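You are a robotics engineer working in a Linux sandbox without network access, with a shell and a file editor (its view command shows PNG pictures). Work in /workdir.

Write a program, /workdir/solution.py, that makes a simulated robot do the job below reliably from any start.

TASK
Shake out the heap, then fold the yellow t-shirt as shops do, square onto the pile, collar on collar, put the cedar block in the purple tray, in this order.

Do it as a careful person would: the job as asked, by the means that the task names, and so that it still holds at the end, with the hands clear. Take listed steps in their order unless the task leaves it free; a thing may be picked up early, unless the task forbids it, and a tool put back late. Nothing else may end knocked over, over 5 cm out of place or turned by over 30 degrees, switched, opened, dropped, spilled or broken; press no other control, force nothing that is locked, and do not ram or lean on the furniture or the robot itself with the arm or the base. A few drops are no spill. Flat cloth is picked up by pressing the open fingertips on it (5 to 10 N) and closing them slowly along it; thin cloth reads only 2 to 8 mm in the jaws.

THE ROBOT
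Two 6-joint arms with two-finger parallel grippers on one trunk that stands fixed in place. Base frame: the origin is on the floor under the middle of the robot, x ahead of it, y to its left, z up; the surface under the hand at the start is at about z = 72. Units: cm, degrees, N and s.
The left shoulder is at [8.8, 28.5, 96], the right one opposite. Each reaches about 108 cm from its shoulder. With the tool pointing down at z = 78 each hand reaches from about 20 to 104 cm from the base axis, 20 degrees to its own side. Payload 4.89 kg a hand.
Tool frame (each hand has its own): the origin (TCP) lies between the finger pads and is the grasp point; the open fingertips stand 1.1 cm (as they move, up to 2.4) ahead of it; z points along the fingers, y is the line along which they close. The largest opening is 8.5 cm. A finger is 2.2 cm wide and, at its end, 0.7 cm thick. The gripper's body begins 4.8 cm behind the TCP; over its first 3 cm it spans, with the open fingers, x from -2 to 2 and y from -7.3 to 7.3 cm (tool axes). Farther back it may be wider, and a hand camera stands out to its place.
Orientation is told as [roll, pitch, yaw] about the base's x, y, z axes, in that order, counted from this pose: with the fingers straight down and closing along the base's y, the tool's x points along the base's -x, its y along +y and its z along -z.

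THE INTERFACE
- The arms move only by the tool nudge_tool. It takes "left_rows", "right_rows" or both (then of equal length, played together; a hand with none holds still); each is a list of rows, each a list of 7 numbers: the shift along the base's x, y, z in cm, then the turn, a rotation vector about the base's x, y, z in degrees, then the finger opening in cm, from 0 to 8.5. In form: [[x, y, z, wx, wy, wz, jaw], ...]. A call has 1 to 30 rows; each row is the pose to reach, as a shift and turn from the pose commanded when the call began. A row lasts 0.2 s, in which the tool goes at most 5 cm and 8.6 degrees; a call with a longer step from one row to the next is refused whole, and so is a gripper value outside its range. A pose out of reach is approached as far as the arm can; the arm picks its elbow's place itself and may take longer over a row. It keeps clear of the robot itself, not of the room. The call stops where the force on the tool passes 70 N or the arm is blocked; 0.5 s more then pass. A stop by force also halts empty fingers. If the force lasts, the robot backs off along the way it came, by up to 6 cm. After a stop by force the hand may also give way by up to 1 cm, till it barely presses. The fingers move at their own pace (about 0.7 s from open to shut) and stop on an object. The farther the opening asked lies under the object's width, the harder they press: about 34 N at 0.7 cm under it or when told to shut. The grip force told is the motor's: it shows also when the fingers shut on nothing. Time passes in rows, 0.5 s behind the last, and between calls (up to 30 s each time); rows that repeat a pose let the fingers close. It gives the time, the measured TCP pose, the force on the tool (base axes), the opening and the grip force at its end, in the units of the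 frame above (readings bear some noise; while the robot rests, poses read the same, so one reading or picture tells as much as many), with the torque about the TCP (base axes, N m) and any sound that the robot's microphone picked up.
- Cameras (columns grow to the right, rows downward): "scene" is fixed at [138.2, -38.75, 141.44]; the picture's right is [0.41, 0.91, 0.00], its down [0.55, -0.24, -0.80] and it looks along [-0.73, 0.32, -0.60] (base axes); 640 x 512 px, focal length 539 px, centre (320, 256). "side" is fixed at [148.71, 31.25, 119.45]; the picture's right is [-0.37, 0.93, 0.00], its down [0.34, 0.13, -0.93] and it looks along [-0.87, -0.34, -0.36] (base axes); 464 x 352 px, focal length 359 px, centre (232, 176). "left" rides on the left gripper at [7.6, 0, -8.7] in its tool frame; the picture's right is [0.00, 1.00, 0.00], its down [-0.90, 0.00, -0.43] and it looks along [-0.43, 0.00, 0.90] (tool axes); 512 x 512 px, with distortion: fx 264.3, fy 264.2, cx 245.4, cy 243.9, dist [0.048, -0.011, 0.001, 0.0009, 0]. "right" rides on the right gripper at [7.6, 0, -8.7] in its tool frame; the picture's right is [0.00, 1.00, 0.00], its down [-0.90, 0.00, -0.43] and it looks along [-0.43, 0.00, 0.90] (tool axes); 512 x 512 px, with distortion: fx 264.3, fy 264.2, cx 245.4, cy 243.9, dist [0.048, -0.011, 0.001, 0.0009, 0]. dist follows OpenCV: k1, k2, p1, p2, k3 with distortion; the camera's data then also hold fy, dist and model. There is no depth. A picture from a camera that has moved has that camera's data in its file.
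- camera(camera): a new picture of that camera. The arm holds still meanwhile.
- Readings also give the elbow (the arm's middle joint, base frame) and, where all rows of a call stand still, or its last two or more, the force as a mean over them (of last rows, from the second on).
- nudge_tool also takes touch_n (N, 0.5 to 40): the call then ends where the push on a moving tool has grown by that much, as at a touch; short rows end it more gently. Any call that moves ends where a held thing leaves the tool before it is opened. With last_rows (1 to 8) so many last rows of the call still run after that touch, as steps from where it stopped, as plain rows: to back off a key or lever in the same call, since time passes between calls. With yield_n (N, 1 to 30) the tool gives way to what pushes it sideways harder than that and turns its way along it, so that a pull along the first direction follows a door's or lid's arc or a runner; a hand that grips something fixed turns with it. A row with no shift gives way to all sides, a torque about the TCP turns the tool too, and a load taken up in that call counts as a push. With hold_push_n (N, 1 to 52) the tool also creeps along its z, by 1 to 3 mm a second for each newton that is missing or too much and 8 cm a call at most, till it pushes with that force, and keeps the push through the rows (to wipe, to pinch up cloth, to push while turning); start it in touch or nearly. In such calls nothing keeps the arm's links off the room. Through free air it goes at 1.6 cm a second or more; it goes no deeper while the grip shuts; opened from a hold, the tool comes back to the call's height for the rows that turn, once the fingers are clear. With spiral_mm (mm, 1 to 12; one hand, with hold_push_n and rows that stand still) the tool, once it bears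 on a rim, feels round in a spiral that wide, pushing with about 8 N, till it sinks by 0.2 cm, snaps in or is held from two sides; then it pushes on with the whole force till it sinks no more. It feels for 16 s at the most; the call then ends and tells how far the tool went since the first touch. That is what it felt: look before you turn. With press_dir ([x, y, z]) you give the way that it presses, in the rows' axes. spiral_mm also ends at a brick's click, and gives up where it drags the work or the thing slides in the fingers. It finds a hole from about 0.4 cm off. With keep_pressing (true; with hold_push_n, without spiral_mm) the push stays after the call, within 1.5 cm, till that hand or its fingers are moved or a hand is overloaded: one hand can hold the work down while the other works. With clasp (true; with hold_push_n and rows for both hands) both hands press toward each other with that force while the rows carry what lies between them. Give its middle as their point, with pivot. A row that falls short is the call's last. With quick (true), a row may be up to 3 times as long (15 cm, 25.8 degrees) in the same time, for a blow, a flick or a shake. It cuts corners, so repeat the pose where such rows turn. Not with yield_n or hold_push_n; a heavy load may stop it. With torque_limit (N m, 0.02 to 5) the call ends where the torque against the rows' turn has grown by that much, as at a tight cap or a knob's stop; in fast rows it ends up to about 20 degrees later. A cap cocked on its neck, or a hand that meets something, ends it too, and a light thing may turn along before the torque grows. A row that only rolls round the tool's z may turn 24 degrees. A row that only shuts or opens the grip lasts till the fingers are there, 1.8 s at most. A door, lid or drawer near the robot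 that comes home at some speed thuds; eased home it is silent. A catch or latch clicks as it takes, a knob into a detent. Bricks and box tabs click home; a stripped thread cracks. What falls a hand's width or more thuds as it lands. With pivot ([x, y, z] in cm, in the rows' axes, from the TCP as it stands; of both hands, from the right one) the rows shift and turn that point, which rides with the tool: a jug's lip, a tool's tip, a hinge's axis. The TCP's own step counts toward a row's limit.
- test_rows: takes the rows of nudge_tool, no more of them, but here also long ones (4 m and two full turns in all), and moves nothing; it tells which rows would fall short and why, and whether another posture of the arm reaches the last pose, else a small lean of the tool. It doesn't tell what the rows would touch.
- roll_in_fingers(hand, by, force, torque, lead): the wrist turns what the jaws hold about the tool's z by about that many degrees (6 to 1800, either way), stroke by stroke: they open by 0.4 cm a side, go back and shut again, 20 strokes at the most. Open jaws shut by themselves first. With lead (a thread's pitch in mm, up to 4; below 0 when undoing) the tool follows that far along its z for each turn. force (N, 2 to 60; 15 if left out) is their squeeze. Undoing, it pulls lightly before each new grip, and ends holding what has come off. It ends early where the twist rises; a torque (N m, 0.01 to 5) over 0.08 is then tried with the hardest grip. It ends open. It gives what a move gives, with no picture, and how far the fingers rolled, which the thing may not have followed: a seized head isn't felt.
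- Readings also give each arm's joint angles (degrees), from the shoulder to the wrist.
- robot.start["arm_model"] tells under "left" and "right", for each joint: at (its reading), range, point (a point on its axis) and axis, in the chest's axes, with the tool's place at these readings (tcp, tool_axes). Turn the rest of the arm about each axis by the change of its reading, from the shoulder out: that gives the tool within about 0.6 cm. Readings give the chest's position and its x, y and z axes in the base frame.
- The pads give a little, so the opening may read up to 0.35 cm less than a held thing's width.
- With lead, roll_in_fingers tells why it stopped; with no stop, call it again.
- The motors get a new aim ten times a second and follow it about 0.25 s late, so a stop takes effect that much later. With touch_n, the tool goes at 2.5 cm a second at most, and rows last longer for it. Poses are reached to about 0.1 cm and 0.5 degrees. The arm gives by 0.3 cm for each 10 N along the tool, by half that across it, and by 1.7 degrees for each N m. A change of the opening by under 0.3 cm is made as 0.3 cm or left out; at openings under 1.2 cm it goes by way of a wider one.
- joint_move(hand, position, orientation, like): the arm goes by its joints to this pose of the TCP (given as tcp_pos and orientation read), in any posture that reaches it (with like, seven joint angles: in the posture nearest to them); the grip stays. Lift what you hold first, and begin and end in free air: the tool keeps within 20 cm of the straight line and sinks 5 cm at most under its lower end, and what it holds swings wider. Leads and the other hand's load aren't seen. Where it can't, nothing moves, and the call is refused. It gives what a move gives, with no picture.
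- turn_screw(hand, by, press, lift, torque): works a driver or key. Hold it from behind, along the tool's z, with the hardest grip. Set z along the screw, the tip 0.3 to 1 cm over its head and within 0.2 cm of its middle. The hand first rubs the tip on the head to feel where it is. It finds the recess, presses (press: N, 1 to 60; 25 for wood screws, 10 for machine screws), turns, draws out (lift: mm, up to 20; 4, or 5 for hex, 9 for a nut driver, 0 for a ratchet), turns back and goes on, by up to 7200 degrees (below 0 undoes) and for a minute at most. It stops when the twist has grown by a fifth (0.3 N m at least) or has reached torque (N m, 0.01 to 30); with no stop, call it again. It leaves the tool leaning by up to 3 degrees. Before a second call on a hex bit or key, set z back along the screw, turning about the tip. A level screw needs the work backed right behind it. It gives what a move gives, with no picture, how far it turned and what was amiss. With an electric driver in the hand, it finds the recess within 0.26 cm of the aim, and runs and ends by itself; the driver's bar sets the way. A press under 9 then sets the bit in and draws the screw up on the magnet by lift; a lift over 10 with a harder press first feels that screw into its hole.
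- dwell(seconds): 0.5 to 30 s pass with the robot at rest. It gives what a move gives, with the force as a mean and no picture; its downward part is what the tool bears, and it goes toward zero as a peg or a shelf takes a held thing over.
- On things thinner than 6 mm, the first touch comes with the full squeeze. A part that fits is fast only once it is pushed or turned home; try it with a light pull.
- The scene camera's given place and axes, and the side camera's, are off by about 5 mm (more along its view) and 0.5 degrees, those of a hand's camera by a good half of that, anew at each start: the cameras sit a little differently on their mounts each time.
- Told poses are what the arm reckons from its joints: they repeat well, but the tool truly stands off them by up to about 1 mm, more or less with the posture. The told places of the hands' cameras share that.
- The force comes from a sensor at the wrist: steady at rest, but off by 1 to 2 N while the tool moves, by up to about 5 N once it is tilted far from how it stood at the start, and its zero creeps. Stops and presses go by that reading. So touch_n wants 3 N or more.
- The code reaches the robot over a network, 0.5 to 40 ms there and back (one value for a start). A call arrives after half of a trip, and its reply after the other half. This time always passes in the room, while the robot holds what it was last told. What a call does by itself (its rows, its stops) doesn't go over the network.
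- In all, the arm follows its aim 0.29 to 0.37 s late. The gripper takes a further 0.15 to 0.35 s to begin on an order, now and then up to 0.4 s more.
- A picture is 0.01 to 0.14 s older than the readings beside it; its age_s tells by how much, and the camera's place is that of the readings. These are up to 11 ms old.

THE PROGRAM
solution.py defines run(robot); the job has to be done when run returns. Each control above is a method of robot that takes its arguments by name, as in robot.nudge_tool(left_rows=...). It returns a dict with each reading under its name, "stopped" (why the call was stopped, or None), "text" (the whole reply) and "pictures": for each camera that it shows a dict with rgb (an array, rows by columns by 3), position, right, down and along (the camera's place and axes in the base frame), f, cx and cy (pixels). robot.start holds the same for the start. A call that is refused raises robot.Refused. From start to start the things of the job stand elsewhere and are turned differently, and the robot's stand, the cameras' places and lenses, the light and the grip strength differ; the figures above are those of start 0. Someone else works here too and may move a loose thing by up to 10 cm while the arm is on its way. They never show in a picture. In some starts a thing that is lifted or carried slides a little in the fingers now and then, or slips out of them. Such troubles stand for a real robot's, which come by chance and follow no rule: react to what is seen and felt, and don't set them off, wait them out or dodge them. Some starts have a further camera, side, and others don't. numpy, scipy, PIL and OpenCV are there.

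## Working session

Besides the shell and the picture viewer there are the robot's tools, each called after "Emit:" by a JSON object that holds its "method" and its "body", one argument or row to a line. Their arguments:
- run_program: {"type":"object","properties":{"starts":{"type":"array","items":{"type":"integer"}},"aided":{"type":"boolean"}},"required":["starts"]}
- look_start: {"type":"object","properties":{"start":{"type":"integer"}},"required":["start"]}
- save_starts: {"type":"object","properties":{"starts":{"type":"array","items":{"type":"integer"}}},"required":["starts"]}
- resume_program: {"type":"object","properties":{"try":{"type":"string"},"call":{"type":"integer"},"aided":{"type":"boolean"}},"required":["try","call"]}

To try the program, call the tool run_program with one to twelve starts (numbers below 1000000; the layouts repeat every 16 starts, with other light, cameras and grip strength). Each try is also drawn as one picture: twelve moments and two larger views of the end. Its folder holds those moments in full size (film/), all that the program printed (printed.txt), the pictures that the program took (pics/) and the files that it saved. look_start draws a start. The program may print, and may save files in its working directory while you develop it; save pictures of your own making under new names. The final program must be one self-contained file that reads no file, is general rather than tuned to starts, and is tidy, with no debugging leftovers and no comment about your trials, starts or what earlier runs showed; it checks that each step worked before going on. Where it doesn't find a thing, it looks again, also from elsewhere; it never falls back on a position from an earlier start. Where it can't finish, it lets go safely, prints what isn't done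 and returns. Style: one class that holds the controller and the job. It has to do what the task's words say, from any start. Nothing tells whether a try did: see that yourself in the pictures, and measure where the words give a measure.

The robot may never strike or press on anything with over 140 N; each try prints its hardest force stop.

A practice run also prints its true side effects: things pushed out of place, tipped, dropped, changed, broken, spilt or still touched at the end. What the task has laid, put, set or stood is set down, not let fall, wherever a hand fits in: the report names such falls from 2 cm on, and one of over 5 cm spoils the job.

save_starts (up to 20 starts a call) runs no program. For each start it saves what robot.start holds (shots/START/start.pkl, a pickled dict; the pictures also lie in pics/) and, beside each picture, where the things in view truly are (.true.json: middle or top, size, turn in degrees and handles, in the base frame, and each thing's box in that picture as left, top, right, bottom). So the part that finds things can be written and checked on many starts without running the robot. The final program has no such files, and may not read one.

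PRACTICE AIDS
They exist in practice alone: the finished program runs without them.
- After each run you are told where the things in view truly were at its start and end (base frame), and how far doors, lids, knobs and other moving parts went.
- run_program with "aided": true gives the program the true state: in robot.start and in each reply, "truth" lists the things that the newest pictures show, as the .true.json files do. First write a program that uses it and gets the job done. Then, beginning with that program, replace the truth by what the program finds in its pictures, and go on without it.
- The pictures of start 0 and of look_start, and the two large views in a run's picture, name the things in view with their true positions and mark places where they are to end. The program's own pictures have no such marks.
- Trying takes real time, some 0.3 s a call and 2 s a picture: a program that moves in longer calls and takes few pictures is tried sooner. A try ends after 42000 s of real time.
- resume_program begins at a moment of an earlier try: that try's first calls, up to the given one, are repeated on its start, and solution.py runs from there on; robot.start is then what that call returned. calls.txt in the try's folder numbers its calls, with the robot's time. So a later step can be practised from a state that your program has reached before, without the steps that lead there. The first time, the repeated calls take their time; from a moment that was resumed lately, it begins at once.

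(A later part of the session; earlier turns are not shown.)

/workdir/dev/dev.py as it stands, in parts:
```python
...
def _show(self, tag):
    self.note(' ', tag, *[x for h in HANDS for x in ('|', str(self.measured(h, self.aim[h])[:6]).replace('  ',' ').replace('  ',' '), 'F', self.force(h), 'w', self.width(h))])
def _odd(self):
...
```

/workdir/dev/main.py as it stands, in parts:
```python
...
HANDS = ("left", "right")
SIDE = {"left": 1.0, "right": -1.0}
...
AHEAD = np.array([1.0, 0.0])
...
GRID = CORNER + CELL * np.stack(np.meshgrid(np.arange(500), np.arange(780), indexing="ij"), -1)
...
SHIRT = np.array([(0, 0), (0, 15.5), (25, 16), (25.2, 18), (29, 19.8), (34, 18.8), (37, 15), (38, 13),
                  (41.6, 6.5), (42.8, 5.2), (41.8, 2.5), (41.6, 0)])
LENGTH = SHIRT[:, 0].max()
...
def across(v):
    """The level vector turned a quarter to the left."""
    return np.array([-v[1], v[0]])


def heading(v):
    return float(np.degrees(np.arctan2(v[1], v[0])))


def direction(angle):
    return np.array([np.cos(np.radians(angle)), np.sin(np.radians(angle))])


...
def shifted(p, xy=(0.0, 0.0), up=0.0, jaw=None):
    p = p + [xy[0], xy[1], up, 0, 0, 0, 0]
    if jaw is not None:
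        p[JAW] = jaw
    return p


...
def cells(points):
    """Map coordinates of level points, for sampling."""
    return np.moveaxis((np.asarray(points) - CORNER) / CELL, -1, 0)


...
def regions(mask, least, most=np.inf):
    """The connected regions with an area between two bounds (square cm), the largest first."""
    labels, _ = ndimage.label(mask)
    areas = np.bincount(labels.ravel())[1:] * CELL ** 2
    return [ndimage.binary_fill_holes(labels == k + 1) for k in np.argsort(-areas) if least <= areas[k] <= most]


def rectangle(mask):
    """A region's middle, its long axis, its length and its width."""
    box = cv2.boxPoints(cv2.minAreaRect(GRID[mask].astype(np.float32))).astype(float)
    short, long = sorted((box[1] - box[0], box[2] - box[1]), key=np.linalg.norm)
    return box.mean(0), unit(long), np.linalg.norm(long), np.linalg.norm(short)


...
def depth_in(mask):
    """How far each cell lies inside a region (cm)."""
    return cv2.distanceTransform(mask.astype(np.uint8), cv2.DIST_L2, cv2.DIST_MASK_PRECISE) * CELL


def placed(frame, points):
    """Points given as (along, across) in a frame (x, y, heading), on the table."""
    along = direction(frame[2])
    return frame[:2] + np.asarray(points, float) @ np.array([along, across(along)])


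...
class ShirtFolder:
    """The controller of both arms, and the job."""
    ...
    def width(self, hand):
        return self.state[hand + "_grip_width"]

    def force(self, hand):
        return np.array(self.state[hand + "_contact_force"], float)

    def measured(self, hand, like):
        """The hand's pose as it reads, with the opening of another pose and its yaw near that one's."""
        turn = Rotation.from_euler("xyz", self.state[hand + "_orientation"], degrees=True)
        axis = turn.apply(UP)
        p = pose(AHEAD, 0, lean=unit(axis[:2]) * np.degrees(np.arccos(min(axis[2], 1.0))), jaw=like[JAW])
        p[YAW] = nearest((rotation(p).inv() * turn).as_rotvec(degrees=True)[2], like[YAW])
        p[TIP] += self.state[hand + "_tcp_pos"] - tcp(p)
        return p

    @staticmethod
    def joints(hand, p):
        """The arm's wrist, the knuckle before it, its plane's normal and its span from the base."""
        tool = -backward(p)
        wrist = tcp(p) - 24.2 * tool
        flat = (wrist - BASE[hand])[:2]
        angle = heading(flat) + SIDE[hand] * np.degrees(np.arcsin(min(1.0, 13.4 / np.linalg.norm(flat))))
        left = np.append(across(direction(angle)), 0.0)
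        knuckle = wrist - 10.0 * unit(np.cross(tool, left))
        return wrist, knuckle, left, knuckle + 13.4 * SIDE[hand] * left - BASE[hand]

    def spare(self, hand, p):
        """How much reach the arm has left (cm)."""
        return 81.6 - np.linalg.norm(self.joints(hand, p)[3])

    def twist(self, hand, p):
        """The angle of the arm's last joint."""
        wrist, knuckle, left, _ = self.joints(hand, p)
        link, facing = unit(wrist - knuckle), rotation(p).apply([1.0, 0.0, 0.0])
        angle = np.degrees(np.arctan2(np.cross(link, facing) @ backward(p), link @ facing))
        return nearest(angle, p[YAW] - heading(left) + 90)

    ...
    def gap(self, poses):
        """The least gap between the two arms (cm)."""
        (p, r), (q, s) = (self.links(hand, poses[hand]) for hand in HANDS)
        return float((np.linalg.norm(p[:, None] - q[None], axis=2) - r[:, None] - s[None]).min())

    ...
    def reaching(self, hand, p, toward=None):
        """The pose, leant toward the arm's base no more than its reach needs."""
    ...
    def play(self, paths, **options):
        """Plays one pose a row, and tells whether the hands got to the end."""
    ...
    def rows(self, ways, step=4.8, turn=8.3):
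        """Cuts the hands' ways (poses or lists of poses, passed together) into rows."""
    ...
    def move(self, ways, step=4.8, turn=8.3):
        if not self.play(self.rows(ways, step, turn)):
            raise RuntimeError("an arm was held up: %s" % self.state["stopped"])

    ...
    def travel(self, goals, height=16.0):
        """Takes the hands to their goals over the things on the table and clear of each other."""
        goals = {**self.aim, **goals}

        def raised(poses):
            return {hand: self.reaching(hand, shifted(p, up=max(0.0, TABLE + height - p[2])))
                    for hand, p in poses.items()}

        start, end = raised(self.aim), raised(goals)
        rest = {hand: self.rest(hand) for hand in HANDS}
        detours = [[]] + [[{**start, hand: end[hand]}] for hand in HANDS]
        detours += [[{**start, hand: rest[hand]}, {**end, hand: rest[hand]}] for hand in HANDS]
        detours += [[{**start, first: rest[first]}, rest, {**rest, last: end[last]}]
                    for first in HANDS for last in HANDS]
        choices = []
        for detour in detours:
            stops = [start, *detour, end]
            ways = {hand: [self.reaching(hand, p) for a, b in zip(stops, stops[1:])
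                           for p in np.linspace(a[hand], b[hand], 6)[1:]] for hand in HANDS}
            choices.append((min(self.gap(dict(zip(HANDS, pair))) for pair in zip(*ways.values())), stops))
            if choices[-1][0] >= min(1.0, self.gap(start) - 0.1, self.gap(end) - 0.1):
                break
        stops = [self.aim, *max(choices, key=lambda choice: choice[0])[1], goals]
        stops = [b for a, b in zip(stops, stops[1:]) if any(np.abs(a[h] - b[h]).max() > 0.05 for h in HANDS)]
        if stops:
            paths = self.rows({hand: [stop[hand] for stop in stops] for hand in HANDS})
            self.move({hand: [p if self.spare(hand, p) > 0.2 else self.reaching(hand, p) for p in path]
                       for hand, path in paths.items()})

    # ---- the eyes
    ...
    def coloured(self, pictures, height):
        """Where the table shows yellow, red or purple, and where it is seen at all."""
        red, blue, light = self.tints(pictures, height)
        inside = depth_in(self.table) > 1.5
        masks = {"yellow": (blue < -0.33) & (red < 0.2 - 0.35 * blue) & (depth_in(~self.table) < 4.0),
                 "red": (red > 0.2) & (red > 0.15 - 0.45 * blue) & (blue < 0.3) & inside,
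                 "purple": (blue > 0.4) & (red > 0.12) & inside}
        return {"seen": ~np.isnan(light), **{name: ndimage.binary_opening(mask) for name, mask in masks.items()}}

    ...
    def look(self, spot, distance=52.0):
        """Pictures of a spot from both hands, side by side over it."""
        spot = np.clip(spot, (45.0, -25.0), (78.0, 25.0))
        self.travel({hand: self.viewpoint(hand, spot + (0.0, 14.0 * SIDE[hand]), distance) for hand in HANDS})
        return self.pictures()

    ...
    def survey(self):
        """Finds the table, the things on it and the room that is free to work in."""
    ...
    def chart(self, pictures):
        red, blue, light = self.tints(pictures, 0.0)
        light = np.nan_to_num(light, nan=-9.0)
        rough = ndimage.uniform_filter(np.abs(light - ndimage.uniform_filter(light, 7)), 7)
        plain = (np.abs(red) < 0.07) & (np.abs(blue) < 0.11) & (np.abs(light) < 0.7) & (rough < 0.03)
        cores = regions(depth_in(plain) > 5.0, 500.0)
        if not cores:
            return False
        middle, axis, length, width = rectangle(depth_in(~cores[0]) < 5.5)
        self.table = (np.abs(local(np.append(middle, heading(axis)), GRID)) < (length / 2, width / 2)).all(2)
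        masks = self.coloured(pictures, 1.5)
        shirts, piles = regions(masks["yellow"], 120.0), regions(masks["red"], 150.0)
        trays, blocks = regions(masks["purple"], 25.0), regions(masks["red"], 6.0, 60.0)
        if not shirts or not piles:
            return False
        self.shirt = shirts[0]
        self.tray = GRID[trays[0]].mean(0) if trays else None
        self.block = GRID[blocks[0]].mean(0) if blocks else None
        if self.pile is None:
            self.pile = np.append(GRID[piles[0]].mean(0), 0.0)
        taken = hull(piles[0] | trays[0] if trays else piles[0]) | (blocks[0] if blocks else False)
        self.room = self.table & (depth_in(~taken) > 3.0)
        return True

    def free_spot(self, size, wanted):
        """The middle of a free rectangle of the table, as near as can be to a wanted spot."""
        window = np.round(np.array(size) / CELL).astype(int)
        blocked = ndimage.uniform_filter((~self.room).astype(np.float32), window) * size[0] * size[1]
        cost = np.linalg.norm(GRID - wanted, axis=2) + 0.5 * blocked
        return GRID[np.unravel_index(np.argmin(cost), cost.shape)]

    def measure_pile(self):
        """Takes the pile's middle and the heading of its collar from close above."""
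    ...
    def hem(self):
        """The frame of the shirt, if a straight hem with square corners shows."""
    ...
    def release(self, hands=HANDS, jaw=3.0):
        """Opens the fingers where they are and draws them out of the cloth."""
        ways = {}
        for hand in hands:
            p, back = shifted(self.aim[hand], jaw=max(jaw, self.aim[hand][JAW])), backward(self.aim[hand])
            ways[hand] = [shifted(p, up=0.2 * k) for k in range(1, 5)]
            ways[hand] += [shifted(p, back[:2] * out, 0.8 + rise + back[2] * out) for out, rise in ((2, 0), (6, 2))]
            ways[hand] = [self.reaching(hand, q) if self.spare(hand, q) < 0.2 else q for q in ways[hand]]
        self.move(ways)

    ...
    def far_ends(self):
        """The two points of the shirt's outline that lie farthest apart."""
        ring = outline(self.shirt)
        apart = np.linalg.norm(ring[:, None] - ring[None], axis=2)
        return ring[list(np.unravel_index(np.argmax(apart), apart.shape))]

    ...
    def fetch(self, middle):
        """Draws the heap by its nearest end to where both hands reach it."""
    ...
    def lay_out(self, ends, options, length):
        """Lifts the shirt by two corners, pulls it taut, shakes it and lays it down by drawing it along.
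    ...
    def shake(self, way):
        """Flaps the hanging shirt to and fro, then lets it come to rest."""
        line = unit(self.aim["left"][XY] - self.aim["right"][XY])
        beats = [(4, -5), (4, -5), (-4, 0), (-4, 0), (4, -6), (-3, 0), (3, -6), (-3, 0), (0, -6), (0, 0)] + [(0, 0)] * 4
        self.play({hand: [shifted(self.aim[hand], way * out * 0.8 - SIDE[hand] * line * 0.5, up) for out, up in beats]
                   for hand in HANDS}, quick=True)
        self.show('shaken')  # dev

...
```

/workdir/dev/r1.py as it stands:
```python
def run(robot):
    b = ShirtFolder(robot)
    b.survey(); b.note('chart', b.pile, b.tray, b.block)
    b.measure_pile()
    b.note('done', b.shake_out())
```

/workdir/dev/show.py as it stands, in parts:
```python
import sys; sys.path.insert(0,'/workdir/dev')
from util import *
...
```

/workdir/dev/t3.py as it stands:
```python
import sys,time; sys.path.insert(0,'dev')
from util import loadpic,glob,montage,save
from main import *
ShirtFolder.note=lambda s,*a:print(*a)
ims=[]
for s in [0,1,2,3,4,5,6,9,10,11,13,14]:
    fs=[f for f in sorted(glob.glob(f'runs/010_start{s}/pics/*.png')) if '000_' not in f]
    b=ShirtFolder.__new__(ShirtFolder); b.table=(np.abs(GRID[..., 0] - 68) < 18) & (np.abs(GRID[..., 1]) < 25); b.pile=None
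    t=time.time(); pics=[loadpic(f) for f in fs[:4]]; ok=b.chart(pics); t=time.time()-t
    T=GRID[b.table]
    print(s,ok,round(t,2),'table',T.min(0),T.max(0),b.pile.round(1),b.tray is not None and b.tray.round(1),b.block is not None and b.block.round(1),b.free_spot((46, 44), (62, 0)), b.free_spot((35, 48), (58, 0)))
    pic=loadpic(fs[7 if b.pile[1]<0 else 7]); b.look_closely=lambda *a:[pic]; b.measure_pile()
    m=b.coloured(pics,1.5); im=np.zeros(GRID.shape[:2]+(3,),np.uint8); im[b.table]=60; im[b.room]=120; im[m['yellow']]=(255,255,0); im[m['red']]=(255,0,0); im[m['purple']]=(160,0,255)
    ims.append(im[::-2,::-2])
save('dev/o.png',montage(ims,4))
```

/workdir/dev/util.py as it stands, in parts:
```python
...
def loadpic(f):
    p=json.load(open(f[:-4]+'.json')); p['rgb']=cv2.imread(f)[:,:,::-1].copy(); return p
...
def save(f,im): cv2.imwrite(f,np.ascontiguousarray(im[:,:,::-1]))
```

```bash
cd /workdir; python3 - <<'E'
s=open('dev/main.py').read()
s=s.replace('''"purple": (blue > 0.4) & (red > 0.12) & inside}''','''"purple": (blue > 0.35) & (red > 0.0) & inside}''')
s=s.replace("inside = depth_in(self.table) > 1.5","inside = depth_in(self.table) > 2.0")
s=s.replace('''        trays, blocks = regions(masks["purple"], 25.0), regions(masks["red"], 6.0, 60.0)
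''','''        trays, blocks = self.trays(masks), self.blocks(masks)
''')
s=s.replace('''    def free_spot(self''','''    @staticmethod
    def trays(masks):
        return regions(depth_in(depth_in(depth_in(masks["purple"]) <= 0.8) > 0.8) + masks["purple"] * 0 <= 0, 25.0)

    @staticmethod
    def blocks(masks):
        return [mask for mask in regions(masks["red"], 6.0, 50.0)
                if rectangle(mask)[2] < 9.0 and rectangle(mask)[3] > 1.8]

    def free_spot(self''')
s=s.replace('''regions(depth_in(depth_in(depth_in(masks["purple"]) <= 0.8) > 0.8) + masks["purple"] * 0 <= 0, 25.0)''','''regions(ndimage.binary_opening(masks["purple"], np.ones((7, 7))), 25.0)''')
open('dev/main.py','w').write(s)
E
python3 dev/t3.py | grep -v ^pile
cat > dev/mock.py <<'E'
import sys,time,pickle; sys.path.insert(0,'/workdir/dev')
from main import *
import main
np.set_printoptions(precision=1,suppress=True,linewidth=200)
class Mock:
    class Refused(Exception): pass
    def __init__(s,k):
        s.start=pickle.load(open(f'/workdir/shots/{k}/start.pkl','rb')); s.st=dict(s.start); s.st['stopped']=None; s.st['text']=''
        s.P={h:np.array(s.st[h+'_tcp_pos'],float) for h in HANDS}; s.R={h:Rotation.from_euler('xyz',s.st[h+'_orientation'],degrees=True) for h in HANDS}
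        s.J={h:8.5 for h in HANDS}; s.worst=[99,99,0]; s.floor=72.2; s.check=True
    def nudge_tool(s,quick=False,touch_n=None,**k):
        n=len(next(iter(k.values()))); assert n<=30
        if touch_n: n=min(n,2)
        P0=dict(s.P); R0=dict(s.R)
        for i in range(n):
            for h in HANDS:
                if h+'_rows' in k:
                    r=np.array(k[h+'_rows'][i]); p=P0[h]+r[:3]; R=Rotation.from_rotvec(r[3:6],degrees=True)*R0[h]; f=3 if quick else 1
                    assert np.linalg.norm(p-s.P[h])<=5*f and np.degrees((R*s.R[h].inv()).magnitude())<=8.6*f,('step',h,i,p-s.P[h])
                    s.P[h],s.R[h],s.J[h]=p,R,r[6]
                s.st[h+'_tcp_pos']=s.P[h].tolist(); s.st[h+'_orientation']=s.R[h].as_euler('xyz',degrees=True).tolist()
            s.b.state=s.st
            s.q={h:s.b.measured(h,shifted(getattr(s,'q',s.b.aim)[h],jaw=s.J[h])) for h in HANDS}
            if s.check:
                s.worst=[min(s.worst[0],s.b.gap(s.q)),min(s.worst[1],*[s.b.spare(h,s.q[h]) for h in HANDS]),max(s.worst[2],*[abs(s.b.twist(h,s.q[h])) for h in HANDS])]
        for h in HANDS:
            s.st[h+'_contact_force']=[0,0,max(0,33*(s.floor-s.q[h][2]))]; s.st[h+'_grip_width']=max(s.J[h],.4)
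        s.st['clock']+=n*.2+.5; s.st['stopped']='touch' if touch_n else None
        return dict(s.st)
    def report(s,tag):
        print(f'   {tag:12s} t{s.st["clock"]:5.1f} gap {s.worst[0]:5.1f} spare {s.worst[1]:5.1f} twist {s.worst[2]:4.0f}', '  <<<<' if s.worst[0]<0 or s.worst[1]<0 or s.worst[2]>173 else ''); s.worst=[99,99,0]
def poly(frame,pts):
    m=np.zeros(GRID.shape[:2],np.uint8); cv2.fillPoly(m,[np.round(cells(placed(np.array(frame,float),pts)).T[:,::-1]).astype(np.int32)],1); return m>0
FLAT=np.vstack([SHIRT, SHIRT[-2:0:-1] * (1, -1)])
for n in ('note','show','odd','snap','peek'): setattr(ShirtFolder,n,lambda s,*a:None)
def make(k):
    from util import loadpic,glob
    r=Mock(k); b=ShirtFolder(r); r.b=b
    fs=[f for f in sorted(glob.glob(f'/workdir/runs/010_start{k}/pics/*.png')) if '000_' not in f]; pics=[loadpic(f) for f in fs]
    q=[pics[0:2],pics[2:4],[pics[7]],[pics[6]]]
    b.pictures=lambda hands=HANDS:q.pop(0) if q else None
    b.survey(); b.measure_pile(); r.report('survey')
    return r,b
E
cat > dev/t4.py <<'E'
from mock import *
for k in map(int,sys.argv[1:]):
    print(k); r,b=make(k); ShirtFolder.note=lambda s,*a:print('     ',*a) if a[0]=='plans' else None
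    L,S=b.free_spot((46, 44), (62, 0)), b.free_spot((35, 48), (58, 0)); wanted = AHEAD * np.sign(direction(b.pile[2])[0])
    b.fetch(L); r.report('fetch'); b.look(L); r.report('look')
    b.shirt=poly((*L,100),[(-15,0),(0,-10),(15,0),(0,10)]); t=time.process_time()
    d=b.lay_out(b.far_ends(),[(c,L,w) for c in (0,1) for w in (AHEAD,-AHEAD)],36.); r.report(f'sleeves {d}'); b.look(L)
    b.shirt=poly((*(L-d*10),heading(d)),FLAT*(.6,1)); f,ends=b.hem()
    d=b.lay_out(ends,[(c,S,across(w)) for c in (0,1) for w in (AHEAD,-AHEAD)],LENGTH); r.report(f'side {d}')
    for c in (0,1):
        b.look(S); b.shirt=poly((*(S+d*21.4),heading(-d)),FLAT); f,ends=b.hem()
        b.lay_out(ends,[(c,L,wanted)],LENGTH); r.report(f'final {c}')
    print(time.process_time()-t)
E
cd dev; python3 t4.py 0 3 14
```

```text
0 True 0.3 table [ 23.   -72.25] [96.75 51.5 ] [ 68.3 -41.3   0. ] [ 84.  -40.4] [81.4 28.9] [62.  0.] [58.  0.]
1 True 0.27 table [ 32. -42.] [111.25  82.  ] [63.6 52.   0. ] [45.8 50.3] [ 48.6 -17.5] [62.   10.25] [58.   12.25]
2 True 0.26 table [ 29.5  -72.25] [107.75  52.75] [ 78.8 -40.9   0. ] [ 94.5 -39.8] [91.8 31.1] [62.  0.] [58.  0.]
3 True 0.25 table [ 23.  -32.5] [99.75 91.5 ] [54.5 62.3  0. ] [37.2 60.4] [ 36.9 -10. ] [65.  0.] [59.5  0. ]
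4 True 0.24 table [ 27.25 -47.  ] [105.5   77.25] [57.8 47.2  0. ] [40.3 46. ] [ 45.1 -25.4] [62.    2.25] [58.    4.25]
5 True 0.26 table [ 29.75 -68.5 ] [107.5  56. ] [ 78.8 -36.2   0. ] [ 94.8 -35.4] [88.1 31.8] [62.  0.] [58.    0.25]
6 True 0.25 table [ 29.5 -73. ] [109.   46.5] [ 78.7 -41.    0. ] [ 94.6 -40.1] [92.2 31.2] [62.  0.] [58.  0.]
9 True 0.27 table [ 35.   -72.75] [112.75  51.25] [ 83.  -41.3   0. ] [ 98.8 -40.7] [95.4 29.9] [62.  0.] [58.  0.]
10 True 0.27 table [ 46.25 -58.25] [126.75  66.75] [78.6 35.7  0. ] [60.9 35. ] [ 65.4 -33.1] [69.5   0.75] [64.25 -0.5 ]
11 True 0.27 table [ 46.75 -57.  ] [125.75  66.  ] [78.  35.3  0. ] [60.4 34.9] [ 60.1 -32.2] [70.  0.] [64.5 -1. ]
13 True 0.26 table [ 27.25 -37.5 ] [105.    86.25] [57.6 56.4  0. ] [40.1 54.8] [ 41.6 -13.5] [69.5  0. ] [64.  0.]
14 True 0.27 table [ 47.   -57.75] [127.75  68.5 ] [78.8 36.8  0. ] [60.9 35.9] [ 63.6 -34. ] [70.75  1.  ] [65.5  0. ]
0
   survey       t  5.3 gap  35.5 spare  17.3 twist   18 
   fetch        t 20.2 gap  28.6 spare  11.0 twist   62 
   look         t 23.1 gap  12.7 spare   9.7 twist   37 
      plans [4.9 4.9]
   sleeves [1. 0.] t 42.7 gap  12.3 spare   8.5 twist   24 
      plans [-26.2   4.1 -24.8 -24.8   4.1 -26.1 -26.1   4.1 -24.9   4.1 -10.9 -10.9 -68.3 -68.3 -10.9 -70.5 -10.9 -70.5 -10.9 -68.4 -10.9 -68.4 -10.9 -10.9 -70.4 -70.4]
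   side [-0.  1.] t 68.4 gap   3.8 spare   1.8 twist  118 
      plans [4.1]
   final 0      t 93.7 gap   3.5 spare  -0.1 twist  125   <<<<
      plans [-23.8 -23.8   4.1]
   final 1      t120.0 gap   5.1 spare  -0.1 twist  114   <<<<
0.88380883
3
   survey       t  5.5 gap  32.1 spare  17.3 twist   36 
   fetch        t 21.2 gap  29.5 spare   8.9 twist  105 
   look         t 25.5 gap  12.7 spare   7.6 twist  105 
      plans [4.9 4.9]
   sleeves [1. 0.] t 45.1 gap  12.3 spare   6.5 twist   23 
      plans [-26.2   4.1 -24.9 -24.9   4.1 -26.1 -26.1   4.1 -25.    4.1 -10.8 -10.8 -68.6 -68.6 -10.8 -70.7 -10.8 -70.7 -10.8 -68.7 -10.8 -68.7 -10.8 -10.8 -70.6 -70.6]
   side [-0.  1.] t 70.8 gap   3.7 spare   0.7 twist  119 
      plans [4.1]
   final 0      t 96.1 gap   3.5 spare   0.7 twist  125 
      plans [-23.6 -23.6   4.1]
   final 1      t122.4 gap   5.0 spare   0.7 twist  125 
0.8681947569999999
14
   survey       t  5.5 gap  32.2 spare   9.6 twist   17 
   fetch        t 22.2 gap  30.5 spare   0.7 twist   33 
   look         t 25.3 gap  12.7 spare   2.8 twist   33 
      plans [4.9 4.9]
   sleeves [1. 0.] t 44.9 gap  12.4 spare   2.2 twist   21 
      plans [-26.4   3.4 -25.2 -25.2   4.1 -26.3 -26.3   3.4 -25.3   4.1 -10.5 -11.7 -69.4 -69.4 -10.5 -71.2 -12.2 -71.2 -10.5 -69.4 -12.2 -69.4 -10.5 -11.7 -71.1 -71.1]
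   side [ 0. -1.] t 70.6 gap   3.1 spare  -0.6 twist  121   <<<<
      plans [4.1]
   final 0      t 95.9 gap   1.7 spare   0.7 twist  127 
      plans [-23.5   4.1]
   final 1      t122.4 gap   4.1 spare   0.7 twist  127 
0.8831528099999995
```

```bash
cd /workdir; python3 - <<'E'
s=open('dev/main.py').read()
s=s.replace('''        if not self.play(self.rows(ways, step, turn)):
            raise''','''        """Takes the hands along their ways, leaning them where their reach needs it."""
        paths = {hand: [p if self.spare(hand, p) > 0.2 else self.reaching(hand, p) for p in path]
                 for hand, path in self.rows(ways, step, turn).items()}
        if not self.play(self.rows(paths, 4.95, 8.55)):
            raise''')
s=s.replace('''            paths = self.rows({hand: [stop[hand] for stop in stops] for hand in HANDS})
            self.move({hand: [p if self.spare(hand, p) > 0.2 else self.reaching(hand, p) for p in path]
                       for hand, path in paths.items()})
''','''            self.move({hand: [stop[hand] for stop in stops] for hand in HANDS})
''')
s=s.replace('''            ways[hand] = [self.reaching(hand, q) if self.spare(hand, q) < 0.2 else q for q in ways[hand]]
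''','')
open('dev/main.py','w').write(s)
s=open('dev/dev.py').read()
s=s.replace("'w', self.width(h))])","'w', self.width(h), 'j', round(self.state[h+'_joint angles'][6]), round(self.twist(h,self.aim[h])))])")
open('dev/dev.py','w').write(s)
E
cd dev; python3 t4.py 0 14 | grep -v plans; python3 - <<'E'
import pickle; print([k for k in pickle.load(open('/workdir/shots/0/start.pkl','rb'))])
E
cd ..; cat dev/main.py dev/dev.py dev/r1.py > solution.py
```

```text
0
   survey       t  5.3 gap  35.5 spare  17.3 twist   18 
   fetch        t 20.2 gap  28.6 spare  11.0 twist   62 
   look         t 23.1 gap  12.7 spare   9.7 twist   37 
   sleeves [1. 0.] t 42.7 gap  12.3 spare   8.5 twist   24 
   side [-0.  1.] t 68.4 gap   3.8 spare   1.8 twist  118 
   final 0      t 93.7 gap   3.5 spare  -0.1 twist  125   <<<<
   final 1      t120.0 gap   5.1 spare  -0.1 twist  114   <<<<
0.9603449689999999
14
   survey       t  5.5 gap  32.2 spare   9.6 twist   17 
   fetch        t 22.2 gap  30.5 spare   0.7 twist   33 
   look         t 25.3 gap  12.7 spare   2.8 twist   33 
   sleeves [1. 0.] t 44.9 gap  12.4 spare   2.2 twist   21 
   side [ 0. -1.] t 70.6 gap   3.1 spare  -0.6 twist  121   <<<<
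   final 0      t 95.9 gap   1.7 spare   0.7 twist  127 
   final 1      t122.4 gap   4.1 spare   0.7 twist  127 
0.9635964210000001
['stopped', 'text', 'clock', 'left_tcp_pos', 'left_orientation', 'left_contact_force', 'left_wrist_torque', 'left_grip_width', 'left_gripper_force', 'left_joint angles', 'left_elbow', 'right_tcp_pos', 'right_orientation', 'right_contact_force', 'right_wrist_torque', 'right_grip_width', 'right_gripper_force', 'right_joint angles', 'right_elbow', 'chest position', 'chest axes', 'pictures', 'arm_model']
```

```bash
cd /workdir; python3 - <<'E'
s=open('dev/main.py').read()
s=s.replace('''        self.play({hand: [shifted(self.aim[hand], way * out * 0.8 - SIDE[hand] * line * 0.5, up) for out, up in beats]
                   for hand in HANDS}, quick=True)''','''        self.play({hand: [self.reaching(hand, shifted(self.aim[hand], way * out * 0.8 - SIDE[hand] * line * 0.5, up))
                          for out, up in beats] for hand in HANDS}, quick=True)''')
open('dev/main.py','w').write(s)
E
cd dev; python3 t4.py 0 14 | grep -c '<<<<'; cd ..; cat dev/main.py dev/dev.py dev/r1.py > solution.py
```

```text
0
```

Emit:
{"method": "run_program", "body": {
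  "starts": [0,3,9,14,1,5]
}}

```text
start 0: the program crashed; ended at 468 s after 244 calls; force stops 0; side effects: none; picture: runs/011_start0/film.png
truly, at the start (base frame, cm): yellow t-shirt middle [60.6, 37.8, 75.2], its own corners (two of the hem, then the upper outer ends) [[57.6, 45.2, 72.1], [60.7, 38.6, 72.1], [52.8, 30.0, 72.1], [66.1, 45.5, 72.1]], the middle of its top edge [61.1, 29.1, 72.5], 20% lying open; cedar block middle [82.2, 29.1, 73.1], turned 70.0 degrees; purple tray top [84.3, -40.0, 72.6], turned 90.0 degrees; folded red t-shirt middle [67.2, -40.5, 75.7], turned 91.0 degrees; folded blue t-shirt middle [67.7, -39.9, 73.6], turned 89.0 degrees
truly, at the end (base frame, cm): yellow t-shirt middle [58.0, 2.2, 72.4], its own corners (two of the hem, then the upper outer ends) [[45.4, 17.3, 73.8], [74.5, 18.9, 74.3], [73.9, -7.9, 72.1], [39.3, -4.0, 72.1]], the middle of its top edge [57.0, -17.7, 72.2], 88% lying open; cedar block middle [82.2, 29.1, 73.1], turned 70.0 degrees; purple tray top [84.3, -40.0, 72.6], turned 90.0 degrees; coin slide leaflet middle [80.6, 28.3, 55.0], turned 90.0 degrees; brass thumb nut middle [87.8, -6.3, 54.8], turned 90.0 degrees
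Traceback (most recent call last):
  File "solution.py", line 757, in run
    b.note('done', b.shake_out())
                   ~~~~~~~~~~~^^
  File "solution.py", line 727, in shake_out
    raise RuntimeError("the shirt would not lie flat")
RuntimeError: the shirt would not lie flat

start 3: the program crashed; ended at 434 s after 235 calls; force stops 0; side effects: none; picture: runs/011_start3/film.png
truly, at the start (base frame, cm): yellow t-shirt middle [64.2, -18.2, 75.2], its own corners (two of the hem, then the upper outer ends) [[62.5, -25.9, 72.1], [63.7, -18.7, 72.1], [75.0, -16.1, 72.1], [55.3, -21.4, 72.1]], the middle of its top edge [68.7, -10.7, 72.5], 21% lying open; cedar block middle [37.6, -9.8, 73.1], turned -61.0 degrees; purple tray top [37.6, 60.1, 72.6], turned -90.0 degrees; folded red t-shirt middle [54.7, 60.6, 75.7], turned -89.0 degrees
truly, at the end (base frame, cm): yellow t-shirt middle [61.3, 5.2, 72.6], its own corners (two of the hem, then the upper outer ends) [[44.6, 18.0, 75.1], [73.7, 18.7, 75.4], [74.2, -3.5, 72.1], [43.8, -4.1, 72.1]], the middle of its top edge [63.4, -13.8, 72.2], 77% lying open; cedar block middle [37.5, -9.6, 73.1], turned -58.0 degrees; purple tray top [37.6, 60.1, 72.6], turned -90.0 degrees; order board middle [50.4, 60.1, 73.5], turned -90.0 degrees; folded blue t-shirt middle [54.1, 60.0, 73.6], turned -91.0 degrees; folded red t-shirt middle [54.7, 60.6, 75.7], turned -89.0 degrees
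Traceback (most recent call last):
  File "solution.py", line 757, in run
    b.note('done', b.shake_out())
                   ~~~~~~~~~~~^^
  File "solution.py", line 727, in shake_out
    raise RuntimeError("the shirt would not lie flat")
RuntimeError: the shirt would not lie flat

start 9: the program crashed; ended at 498 s after 270 calls; force stops 0; side effects: none; picture: runs/011_start9/film.png
truly, at the start (base frame, cm): yellow t-shirt middle [71.4, 32.4, 75.2], its own corners (two of the hem, then the upper outer ends) [[72.7, 40.3, 72.1], [71.9, 33.0, 72.1], [60.8, 29.6, 72.1], [80.1, 36.2, 72.1]], the middle of its top edge [67.5, 24.7, 72.5], 21% lying open; cedar block middle [95.6, 30.4, 73.1], turned 71.0 degrees; purple tray top [98.0, -40.4, 72.6], turned 89.0 degrees; yellow cleaning cloth middle [32.7, 67.7, 88.1], its own corners [[43.1, 75.7, 88.2], [23.4, 76.3, 88.1], [22.7, 60.4, 88.1], [42.3, 59.8, 88.1]], 100% lying open; folded red t-shirt middle [80.8, -40.5, 75.7], turned 90.0 degrees; folded blue t-shirt middle [81.4, -39.9, 73.6], turned 87.0 degrees
truly, at the end (base frame, cm): yellow t-shirt middle [62.2, -0.3, 72.4], its own corners (two of the hem, then the upper outer ends) [[39.6, 14.4, 73.2], [40.7, -15.7, 73.2], [70.6, -16.4, 72.1], [70.1, 17.1, 72.1]], the middle of its top edge [82.3, 0.0, 72.2], 93% lying open; cedar block middle [95.6, 30.4, 73.1], turned 71.0 degrees; purple tray top [98.0, -40.4, 72.6], turned 89.0 degrees
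Traceback (most recent call last):
  File "solution.py", line 757, in run
    b.note('done', b.shake_out())
                   ~~~~~~~~~~~^^
  File "solution.py", line 727, in shake_out
    raise RuntimeError("the shirt would not lie flat")
RuntimeError: the shirt would not lie flat

start 14: the program crashed; ended at 421 s after 192 calls; force stops 1, the hardest at 70 N; side effects: order pile is still touched; order tee is still touched; picture: runs/011_start14/film.png
truly, at the start (base frame, cm): yellow t-shirt middle [92.4, -41.1, 75.2], its own corners (two of the hem, then the upper outer ends) [[93.0, -49.0, 72.1], [92.0, -41.8, 72.1], [102.1, -35.9, 72.1], [84.8, -46.8, 72.1]], the middle of its top edge [94.4, -32.7, 72.5], 21% lying open; cedar block middle [63.2, -34.1, 73.1], turned -94.0 degrees; purple tray top [60.7, 35.0, 72.6], turned -90.0 degrees; order board middle [73.5, 35.0, 73.5], turned -90.0 degrees; folded red t-shirt middle [77.8, 35.5, 75.7], turned -89.0 degrees; folded blue t-shirt middle [77.3, 34.9, 73.6], turned -91.0 degrees; pump motor middle [60.2, 16.8, 58.5], turned -90.0 degrees
truly, at the end (base frame, cm): yellow t-shirt middle [76.3, 0.2, 72.7], its own corners (two of the hem, then the upper outer ends) [[86.0, 24.1, 77.4], [65.5, 3.2, 73.4], [86.1, -24.3, 74.4], [57.7, 11.9, 72.8]], the middle of its top edge [66.6, -12.4, 72.2], 62% lying open; cedar block middle [63.2, -34.1, 73.1], turned -94.0 degrees; purple tray top [59.1, 34.0, 72.6], turned -99.0 degrees; folded red t-shirt middle [76.4, 32.6, 75.1], turned -85.0 degrees; folded blue t-shirt middle [75.9, 32.2, 73.5], turned -87.0 degrees; order board middle [71.8, 32.1, 73.5], turned -99.0 degrees; soap drawer leaflet middle [87.0, -33.6,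 55.0], turned -90.0 degrees; blue work board middle [65.2, 22.8, 53.4], turned -90.0 degrees; pump motor middle [60.2, 16.8, 58.5], turned -90.0 degrees; coin slide leaflet middle [64.4, -33.3, 55.0], turned -90.0 degrees; drain pump leaflet middle [108.4, -33.3, 55.0], turned -90.0 degrees; new impeller middle [56.7, 32.3, 54.5], turned -90.0 degrees; scrap tray middle [58.2, 43.3, 54.5], turned -90.0 degrees
Traceback (most recent call last):
  File "solution.py", line 757, in run
    b.note('done', b.shake_out())
                   ~~~~~~~~~~~^^
  File "solution.py", line 714, in shake_out
    drawn = self.lay_out(ends, options, 36.0)
  File "solution.py", line 670, in lay_out
    self.move(self.held_way(HANDS, held, stops[4:], half), step=4.0)
    ~~~~~~~~~^^^^^^^^^^^^^^^^^^^^^^^^^^^^^^^^^^^^^^^^^^^^^^^^^^^^^^^
  File "solution.py", line 289, in move
    raise RuntimeError("an arm was held up: %s" % self.state["stopped"])
RuntimeError: an arm was held up: stopped in row 19 (left hand): the force on the tool passed its limit at 70 N (the readings are from after the stop); the commanded pose is now the measured one

start 1: the program crashed; ended at 467 s after 246 calls; force stops 0; side effects: none; picture: runs/011_start1/film.png
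truly, at the start (base frame, cm): yellow t-shirt middle [75.8, -32.1, 75.2], its own corners (two of the hem, then the upper outer ends) [[75.9, -40.0, 72.1], [75.4, -32.7, 72.1], [85.8, -27.5, 72.1], [67.9, -37.3, 72.1]], the middle of its top edge [78.4, -23.8, 72.5], 21% lying open; cedar block middle [48.8, -17.4, 73.1], turned -55.0 degrees; purple tray top [46.0, 50.2, 72.6], turned -89.0 degrees; folded red t-shirt middle [63.1, 50.9, 75.7], turned -88.0 degrees; folded blue t-shirt middle [62.6, 50.3, 73.6], turned -91.0 degrees; order board middle [58.8, 50.4, 73.5], turned -89.0 degrees
truly, at the end (base frame, cm): yellow t-shirt middle [58.7, 15.2, 72.5], its own corners (two of the hem, then the upper outer ends) [[74.1, 30.4, 72.9], [44.4, 28.7, 73.4], [42.1, 3.7, 75.2], [73.6, 6.0, 72.1]], the middle of its top edge [58.0, -4.2, 72.2], 83% lying open; cedar block middle [48.8, -17.4, 73.1], turned -55.0 degrees; purple tray top [46.0, 50.2, 72.6], turned -89.0 degrees; folded red t-shirt middle [63.1, 50.9, 75.7], turned -88.0 degrees; folded blue t-shirt middle [62.6, 50.3, 73.6], turned -91.0 degrees; order board middle [58.8, 50.4, 73.5], turned -89.0 degrees; pump motor middle [45.2, 31.8, 58.5], turned -90.0 degrees; blue work board middle [50.2, 37.8, 53.4], turned -90.0 degrees
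Traceback (most recent call last):
  File "solution.py", line 757, in run
    b.note('done', b.shake_out())
                   ~~~~~~~~~~~^^
  File "solution.py", line 727, in shake_out
    raise RuntimeError("the shirt would not lie flat")
RuntimeError: the shirt would not lie flat

start 5: the program crashed; ended at 451 s after 252 calls; force stops 0; side effects: none; picture: runs/011_start5/film.png
truly, at the start (base frame, cm): yellow t-shirt middle [68.9, 38.9, 75.2], its own corners (two of the hem, then the upper outer ends) [[67.5, 46.7, 72.1], [69.1, 39.6, 72.1], [59.6, 32.9, 72.1], [75.9, 45.2, 72.1]], the middle of its top edge [67.5, 30.3, 72.5], 21% lying open; cedar block middle [88.9, 32.3, 73.1], turned 97.0 degrees; purple tray top [94.3, -35.0, 72.6], turned 90.0 degrees; folded red t-shirt middle [77.2, -35.5, 75.7], turned 91.0 degrees; yellow cleaning cloth middle [27.7, 72.7, 88.1], its own corners [[38.1, 80.7, 88.2], [18.4, 81.3, 88.1], [17.7, 65.4, 88.1], [37.3, 64.8, 88.1]], 100% lying open; folded blue t-shirt middle [77.7, -34.9, 73.6], turned 89.0 degrees; order board middle [81.5, -35.0, 73.5], turned 90.0 degrees
truly, at the end (base frame, cm): yellow t-shirt middle [58.4, 3.0, 72.4], its own corners (two of the hem, then the upper outer ends) [[43.6, 18.6, 72.6], [74.8, 18.7, 74.5], [74.8, -6.4, 72.1], [41.4, -5.8, 72.1]], the middle of its top edge [57.6, -16.9, 72.2], 87% lying open; cedar block middle [88.9, 32.3, 73.1], turned 97.0 degrees; purple tray top [94.3, -35.0, 72.6], turned 90.0 degrees; coin slide leaflet middle [90.6, 33.3, 55.0], turned 90.0 degrees
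Traceback (most recent call last):
  File "solution.py", line 757, in run
    b.note('done', b.shake_out())
                   ~~~~~~~~~~~^^
  File "solution.py", line 727, in shake_out
    raise RuntimeError("the shirt would not lie flat")
RuntimeError: the shirt would not lie flat
```

```bash
cd /workdir; cat > dev/snaps.py <<'E'
import sys; sys.path.insert(0,'/workdir/dev')
from util import *
# snaps.py run first last starts...
run,a,b=sys.argv[1],int(sys.argv[2]),int(sys.argv[3]); rows=[]
for d in ([f'runs/{run}_start{s}' for s in sys.argv[4:]] or sorted(glob.glob(f'runs/{run}_start*'),key=lambda d:int(d.split('start')[1]))):
    fs=sorted(glob.glob(d+'/snap_*.png')); fs=fs[a:b] if b else fs[a:]
    ims=[cv2.imread(f)[:,:,::-1].copy() for f in fs]; n=(b-a)
    ims+=[np.zeros((240,240,3),np.uint8)]*(n-len(ims))
    cv2.putText(ims[0],d.split('start')[1],(2,232),0,.6,(0,255,0),2); rows.append(np.hstack(ims))
save('dev/o.png',np.vstack(rows))
E
python3 dev/snaps.py 011 0 7; head -60 runs/011_start0/log.txt | cut -c1-230; tail -1 runs/011_start*/log.txt | cut -c1-60
```

```text
[    7   3.6] chart [68.3, -41.3, 0.0] [84.0, -40.4] [81.4, 28.9]
[   11   6.3] pile [67.2, -40.8, -178.3] 22.0 18.0
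[   11   6.3] places [62.0, 0.0] [58.0, 0.0] wanted [-1.0, -0.0]
[   14   8.0] snap 1 [60.2, 37.3] 290
[   53  13.7]   down | [ 52.6 29.6 72.2 -57.5 -4.4 -2.8] F [0.1, 1.5, 4.8] w 4.0 j -57 -57 | [ 35. -45. 102. 0.1 -0.1 -0.1] F [0.3, 0.1, 0.3] w 4.0 j -34 33
[  119  16.1]   pinched | [ 54.1 30.4 72.1 -57.6 -4.5 -2.8] F [-0.9, 1.5, 6.3] w 0.24 j -58 -58 | [ 35. -45. 102. 0.1 -0.1 -0.1] F [0.5, 0.1, -0.1] w 4.0 j -34 33
[  274  25.6] snap 2 [62.5, 7.2] 613
[  274  25.6] hems [(np.float32(2.34), array([  68.9,   10.3, -177.9])), (np.float32(2.58), array([55.4, -4.1, 27.4]))]
[  274  25.6] plans [4.9, 4.9]
[  294  29.7]   down | [ 67.5 25.6 72.1 -24.3 1.2 2.6] F [-1.0, 0.5, 6.5] w 4.04 j -23 -23 | [ 62.4 -16.4 72.1 -8.1 -0.7 -2.8] F [-0.4, -0.1, 6.3] w 4.04 j 19 -19
[  353  32.1]   pinched | [ 66.8 24. 72.1 -24.6 1.1 2.6] F [1.7, 0.4, 4.9] w 0.29 j -22 -21 | [ 62.9 -14.7 72.1 -8.5 -0.7 -2.6] F [-1.1, -1.3, 7.9] w 0.29 j 21 -21
[  435  36.4]   lifted | [ 52.6 19. 118.9 -18.7 -0. -0.1] F [0.8, -0.1, 0.4] w 0.29 j -7 -7 | [ 52.6 -18.9 119. -2.7 -0.2 -0.1] F [-0.6, -0.7, 0.1] w 0.29 j 14 -14
[  483  39.9]   taut | [ 52.6 23.9 118.9 -18.8 -0.1 0.1] F [-0.3, -2.4, 0.5] w 0.29 j -13 -13 | [ 52.5 -23.8 119. -2.3 -0.1 -0.3] F [-0.1, 3.2, -0.3] w 0.29 j 8 -8
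[  530  43.4]   shaken | [ 52.6 23.4 119. -18.7 -0.1 0. ] F [0.2, -1.4, -0.3] w 0.29 j -12 -13 | [ 52.6 -23.4 119. -2.3 -0.1 -0.2] F [0.2, 1.1, 0.1] w 0.29 j 8 -9
[  592  47.8]   laid | [ 78. 23.6 73. -18.8 -0.1 0. ] F [-0.2, -1.6, 0.9] w 0.29 j -15 -15 | [ 78. -23.6 73.2 -2.7 0. 0.3] F [-0.1, 2.0, 0.6] w 0.29 j 7 -6
[  625  53.8] snap 3 [66.5, -2.5] 1096
[  625  53.8] hems [(np.float32(2.05), array([ 66.2, -21.4,  79.4])), (np.float32(2.36), array([ 65.3,  17.2, -74.1])), (np.float32(0.67), array([50.5, -2.8,  1. ]))]
[  625  53.8] flat [49.7, -3.4, 1.1] 4.77 11.88
[  625  53.8] plans [-26.6, 4.1, -27.6, -27.6, 4.1, -28.8, -28.8, 4.1, -25.3, 4.1, -10.5, -10.5, -67.9, -67.9, -10.4, -67.8, -10.4, -67.8, -10.4, -65.7, -10.4, -65.7, -10.5, -10.5, -70.0, -70.0]
[  636  60.1]   down | [ 50.9 12.2 72. -137.9 -1.8 1.9] F [0.1, 1.7, 7.0] w 4.0 j -119 -119 | [ 51.5 -17.9 72. -44.3 -1.7 -1.8] F [-0.2, -0.5, 2.8] w 4.0 j 56 -57
[  645  61.1]   down | [ 50.9 12.2 72. -137.9 -1.7 1.9] F [-0.2, 1.1, 7.2] w 4.0 j -119 -119 | [ 51.5 -17.9 72. -44.3 -1.8 -1.9] F [-1.1, -0.8, 5.7] w 4.0 j 56 -57
[  671  63.5]   pinched | [ 52. 10.9 72.1 -137.8 -1.7 1.9] F [-0.2, 1.6, 6.0] w 0.24 j -118 -118 | [ 52.8 -16.7 72. -44.2 -1.9 -1.9] F [-2.0, -1.0, 8.9] w 0.29 j 57 -57
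[  719  68.2]   lifted | [ 44.7 -11.1 119. -49.8 0.2 -0.1] F [-0.3, 1.2, 0.0] w 0.29 j -8 -8 | [ 71.1 -11.3 119. 43.6 0. 0.3] F [-0.2, -0.1, 0.1] w 0.29 j -29 29
[  739  70.0]   taut | [ 42.8 -11.1 119. -49.9 0.1 -0. ] F [2.4, 1.0, 0.0] w 0.29 j -7 -7 | [ 73.1 -11.3 119.1 43.9 0.1 0.4] F [-1.4, -0.2, -0.4] w 0.29 j -30 30
[  777  73.4]   shaken | [ 43.4 -11.1 119. -49.8 -0. -0.1] F [0.6, 0.7, 0.1] w 0.29 j -7 -7 | [ 72.6 -11.3 119. 43.8 -0.2 0.4] F [-0.4, -0.2, -0.2] w 0.29 j -30 30
[  838  78.5]   laid | [ 43.1 19.4 73. -49.3 0.1 0.1] F [1.2, -0.8, 0.5] w 0.29 j -36 -36 | [72.8 19.4 73. 43.7 -0.3 -0.1] F [-1.1, -0.7, 0.0] w 0.29 j -10 10
[  864  85.5] snap 4 [58.1, 1.5] 1265
[  864  85.5] hems [(np.float32(2.82), array([ 66.8, -11.5, 122.5])), (np.float32(0.41), array([ 57.5,  20.6, -89.5])), (np.float32(2.08), array([39.9,  5.6, -7.1]))]
[  864  85.5] flat [57.1, 23.1, -87.5] 1.72 2.56
[  864  85.5] plans [5.0, 5.0, 5.0, 5.0]
[  887  90.5]   down | [ 72.4 20. 72.2 -50.2 1.9 1.7] F [0.8, 0.1, 7.6] w 4.04 j -44 -44 | [42.5 19.8 72.1 48. -2.4 1.5] F [-0.9, -0.7, 6.6] w 4.0 j 2 -1
[  945  92.9]   pinched | [ 71.1 19. 72.3 -50.2 1.5 1.8] F [2.7, 0.0, 8.9] w 0.43 j -43 -43 | [43.8 18.6 72.2 48.3 -2.3 1.5] F [-1.1, 1.2, 6.6] w 0.4 j 0 0
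[ 1049  97.8]   lifted | [ 71.2 -11. 119.1 -51.3 -12.1 9.4] F [0.3, 0.7, 0.6] w 0.43 j -22 -22 | [ 44.9 -11.1 119. 47.1 -0.1 -0.2] F [0.7, -0.1, -0.5] w 0.4 j -24 24
[ 1089  99.7]   taut | [ 73.3 -11.1 119.1 -51.3 -13.9 11.4] F [-0.7, 1.0, 0.5] w 0.43 j -23 -23 | [ 42.7 -11.1 119. 47.1 -0.2 -0.2] F [2.5, -0.1, -0.8] w 0.4 j -23 23
[ 1151 104.3]   shaken | [ 72.8 -11.2 119.1 -51.4 -14.5 11.3] F [-0.1, 1.3, -0.4] w 0.43 j -22 -22 | [ 43.1 -11.1 119. 47.1 -0.1 -0.2] F [1.1, -0.1, 0.0] w 0.4 j -24 24
[ 1227 109.5]   laid | [ 72.9 19.3 73. -51.8 -0.6 0.1] F [-0.8, 0.0, 0.4] w 0.43 j -44 -44 | [43. 19.2 73.1 47.1 0. 0. ] F [1.7, -0.8, 0.5] w 0.4 j 1 -1
[ 1262 119.6] snap 5 [57.1, 1.4] 1319
[ 1262 119.6] hems [(np.float32(0.67), array([ 57.3,  20.6, -90.5])), (np.float32(1.92), array([ 38.3,   5.6, -13. ]))]
[ 1262 119.6] flat [57.0, 21.4, -90.0] 3.22 2.33
[ 1262 119.6] plans [5.0, 5.0, 5.0, 5.0]
[ 1278 125.5]   down | [ 71.9 19.7 72.2 -50.1 1.4 1.9] F [-0.7, 0.8, 8.8] w 4.04 j -43 -43 | [42.4 19.8 72. 44.5 -1.9 1.8] F [-0.4, -1.0, 6.0] w 4.08 j 5 -5
[ 1315 127.9]   pinched | [ 70.6 18.6 72.3 -50.1 1. 1.8] F [0.8, 0.8, 8.5] w 0.36 j -42 -42 | [43.5 18.6 72.1 44.8 -2.1 1.8] F [-0.7, 1.2, 6.5] w 0.4 j 4 -4
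[ 1379 132.8]   lifted | [ 70.9 -11.4 119. -50.2 -11.9 9.2] F [0.2, 0.4, 0.5] w 0.36 j -20 -21 | [ 45. -11.1 119. 44.3 -0.2 0.1] F [-0.4, -0.2, -0.2] w 0.4 j -22 22
[ 1402 134.6]   taut | [ 72.7 -11.3 119. -50.1 -14. 11.1] F [-1.9, 0.4, 0.2] w 0.36 j -21 -21 | [ 43.1 -11.1 119.1 44.3 -0.4 0.1] F [3.4, -0.2, -0.3] w 0.4 j -21 21
[ 1464 139.4]   shaken | [ 72.3 -11.4 119. -50.3 -14.3 11.4] F [0.0, 1.3, 0.5] w 0.36 j -21 -21 | [ 43.5 -11.4 119. 44.3 -0.2 0.1] F [1.4, 0.3, -0.1] w 0.4 j -21 21
[ 1537 144.5]   laid | [ 72.5 19.4 73. -50.5 -0.4 0. ] F [-2.1, 0.7, 0.7] w 0.36 j -43 -42 | [43.4 19.2 73. 44.3 0.1 -0. ] F [1.5, -1.2, 0.5] w 0.4 j 3 -3
[ 1571 150.2] snap 6 [58.0, 1.7] 1317
[ 1571 150.2] hems [(np.float32(3.63), array([ 65.7,  -9.7, 126.9])), (np.float32(0.84), array([ 58. ,  20.5, -90. ]))]
[ 1571 150.2] flat [57.8, 23.1, -89.8] 2.61 2.21
[ 1571 150.2] front [3.0, 5.599999904632568]
[ 1571 150.2] plans [-21.3, -21.3, 4.2]
[ 1590 155.1]   down | [43.4 19.8 72.1 46.2 -2.4 1.5] F [-0.6, -0.1, 8.4] w 4.12 j 58 58 | [72.4 17. 72.1 42.9 1.9 -2.1] F [-0.7, -1.1, 5.6] w 4.04 j -11 11
[ 1642 157.5]   pinched | [44.6 18.5 72.2 46.2 -2.1 1.1] F [0.6, 1.7, 8.3] w 0.4 j 60 60 | [71.3 18.3 72.2 43. 2. -2. ] F [-0.3, -2.5, 7.3] w 0.32 j -10 10
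[ 1740 162.1]   lifted | [ 73.3 12.9 118.9 -43.9 -0.4 0.1] F [-0.1, 0.6, -0.2] w 0.36 j -31 -31 | [ 73.1 -13.1 118.9 -47. -0. -0.4] F [-0.2, -0.3, -0.3] w 0.29 j 60 -60
[ 1772 163.9]   taut | [ 73.3 14.6 118.9 -43.9 -0.5 0.3] F [0.3, -2.3, 0.2] w 0.4 j -32 -32 | [ 73.1 -14.8 118.9 -46.9 -0.1 -0.5] F [-0.1, 2.2, -0.1] w 0.29 j 58 -58
[ 1875 168.5]   shaken | [ 73.3 14.2 119. -44. -0.4 0.1] F [-0.1, -0.6, -0.4] w 0.4 j -32 -32 | [ 73.1 -14.4 119. -46.9 0.1 -0.3] F [-0.3, 1.1, -0.6] w 0.29 j 58 -58
[ 1972 173.5]   laid | [ 42.6 14.5 73.1 -43.7 -0.1 -0.1] F [1.2, -1.3, 1.6] w 0.4 j -24 -24 | [ 42.6 -14.5 73.1 -47.1 -0.1 0.2] F [0.1, 1.9, 1.7] w 0.29 j 67 -67
[ 2016 180.0] snap 7 [58.5, -0.1] 1164
[ 2016 180.0] hems [(np.float32(2.83), array([  71.4,    7.8, -163.1])), (np.float32(1.43), array([42.8, -0.6,  5. ]))]
[ 2016 180.0] flat [40.8, -0.8, -0.2] 5.38 7.63tail: option used in invalid context -- 1
```

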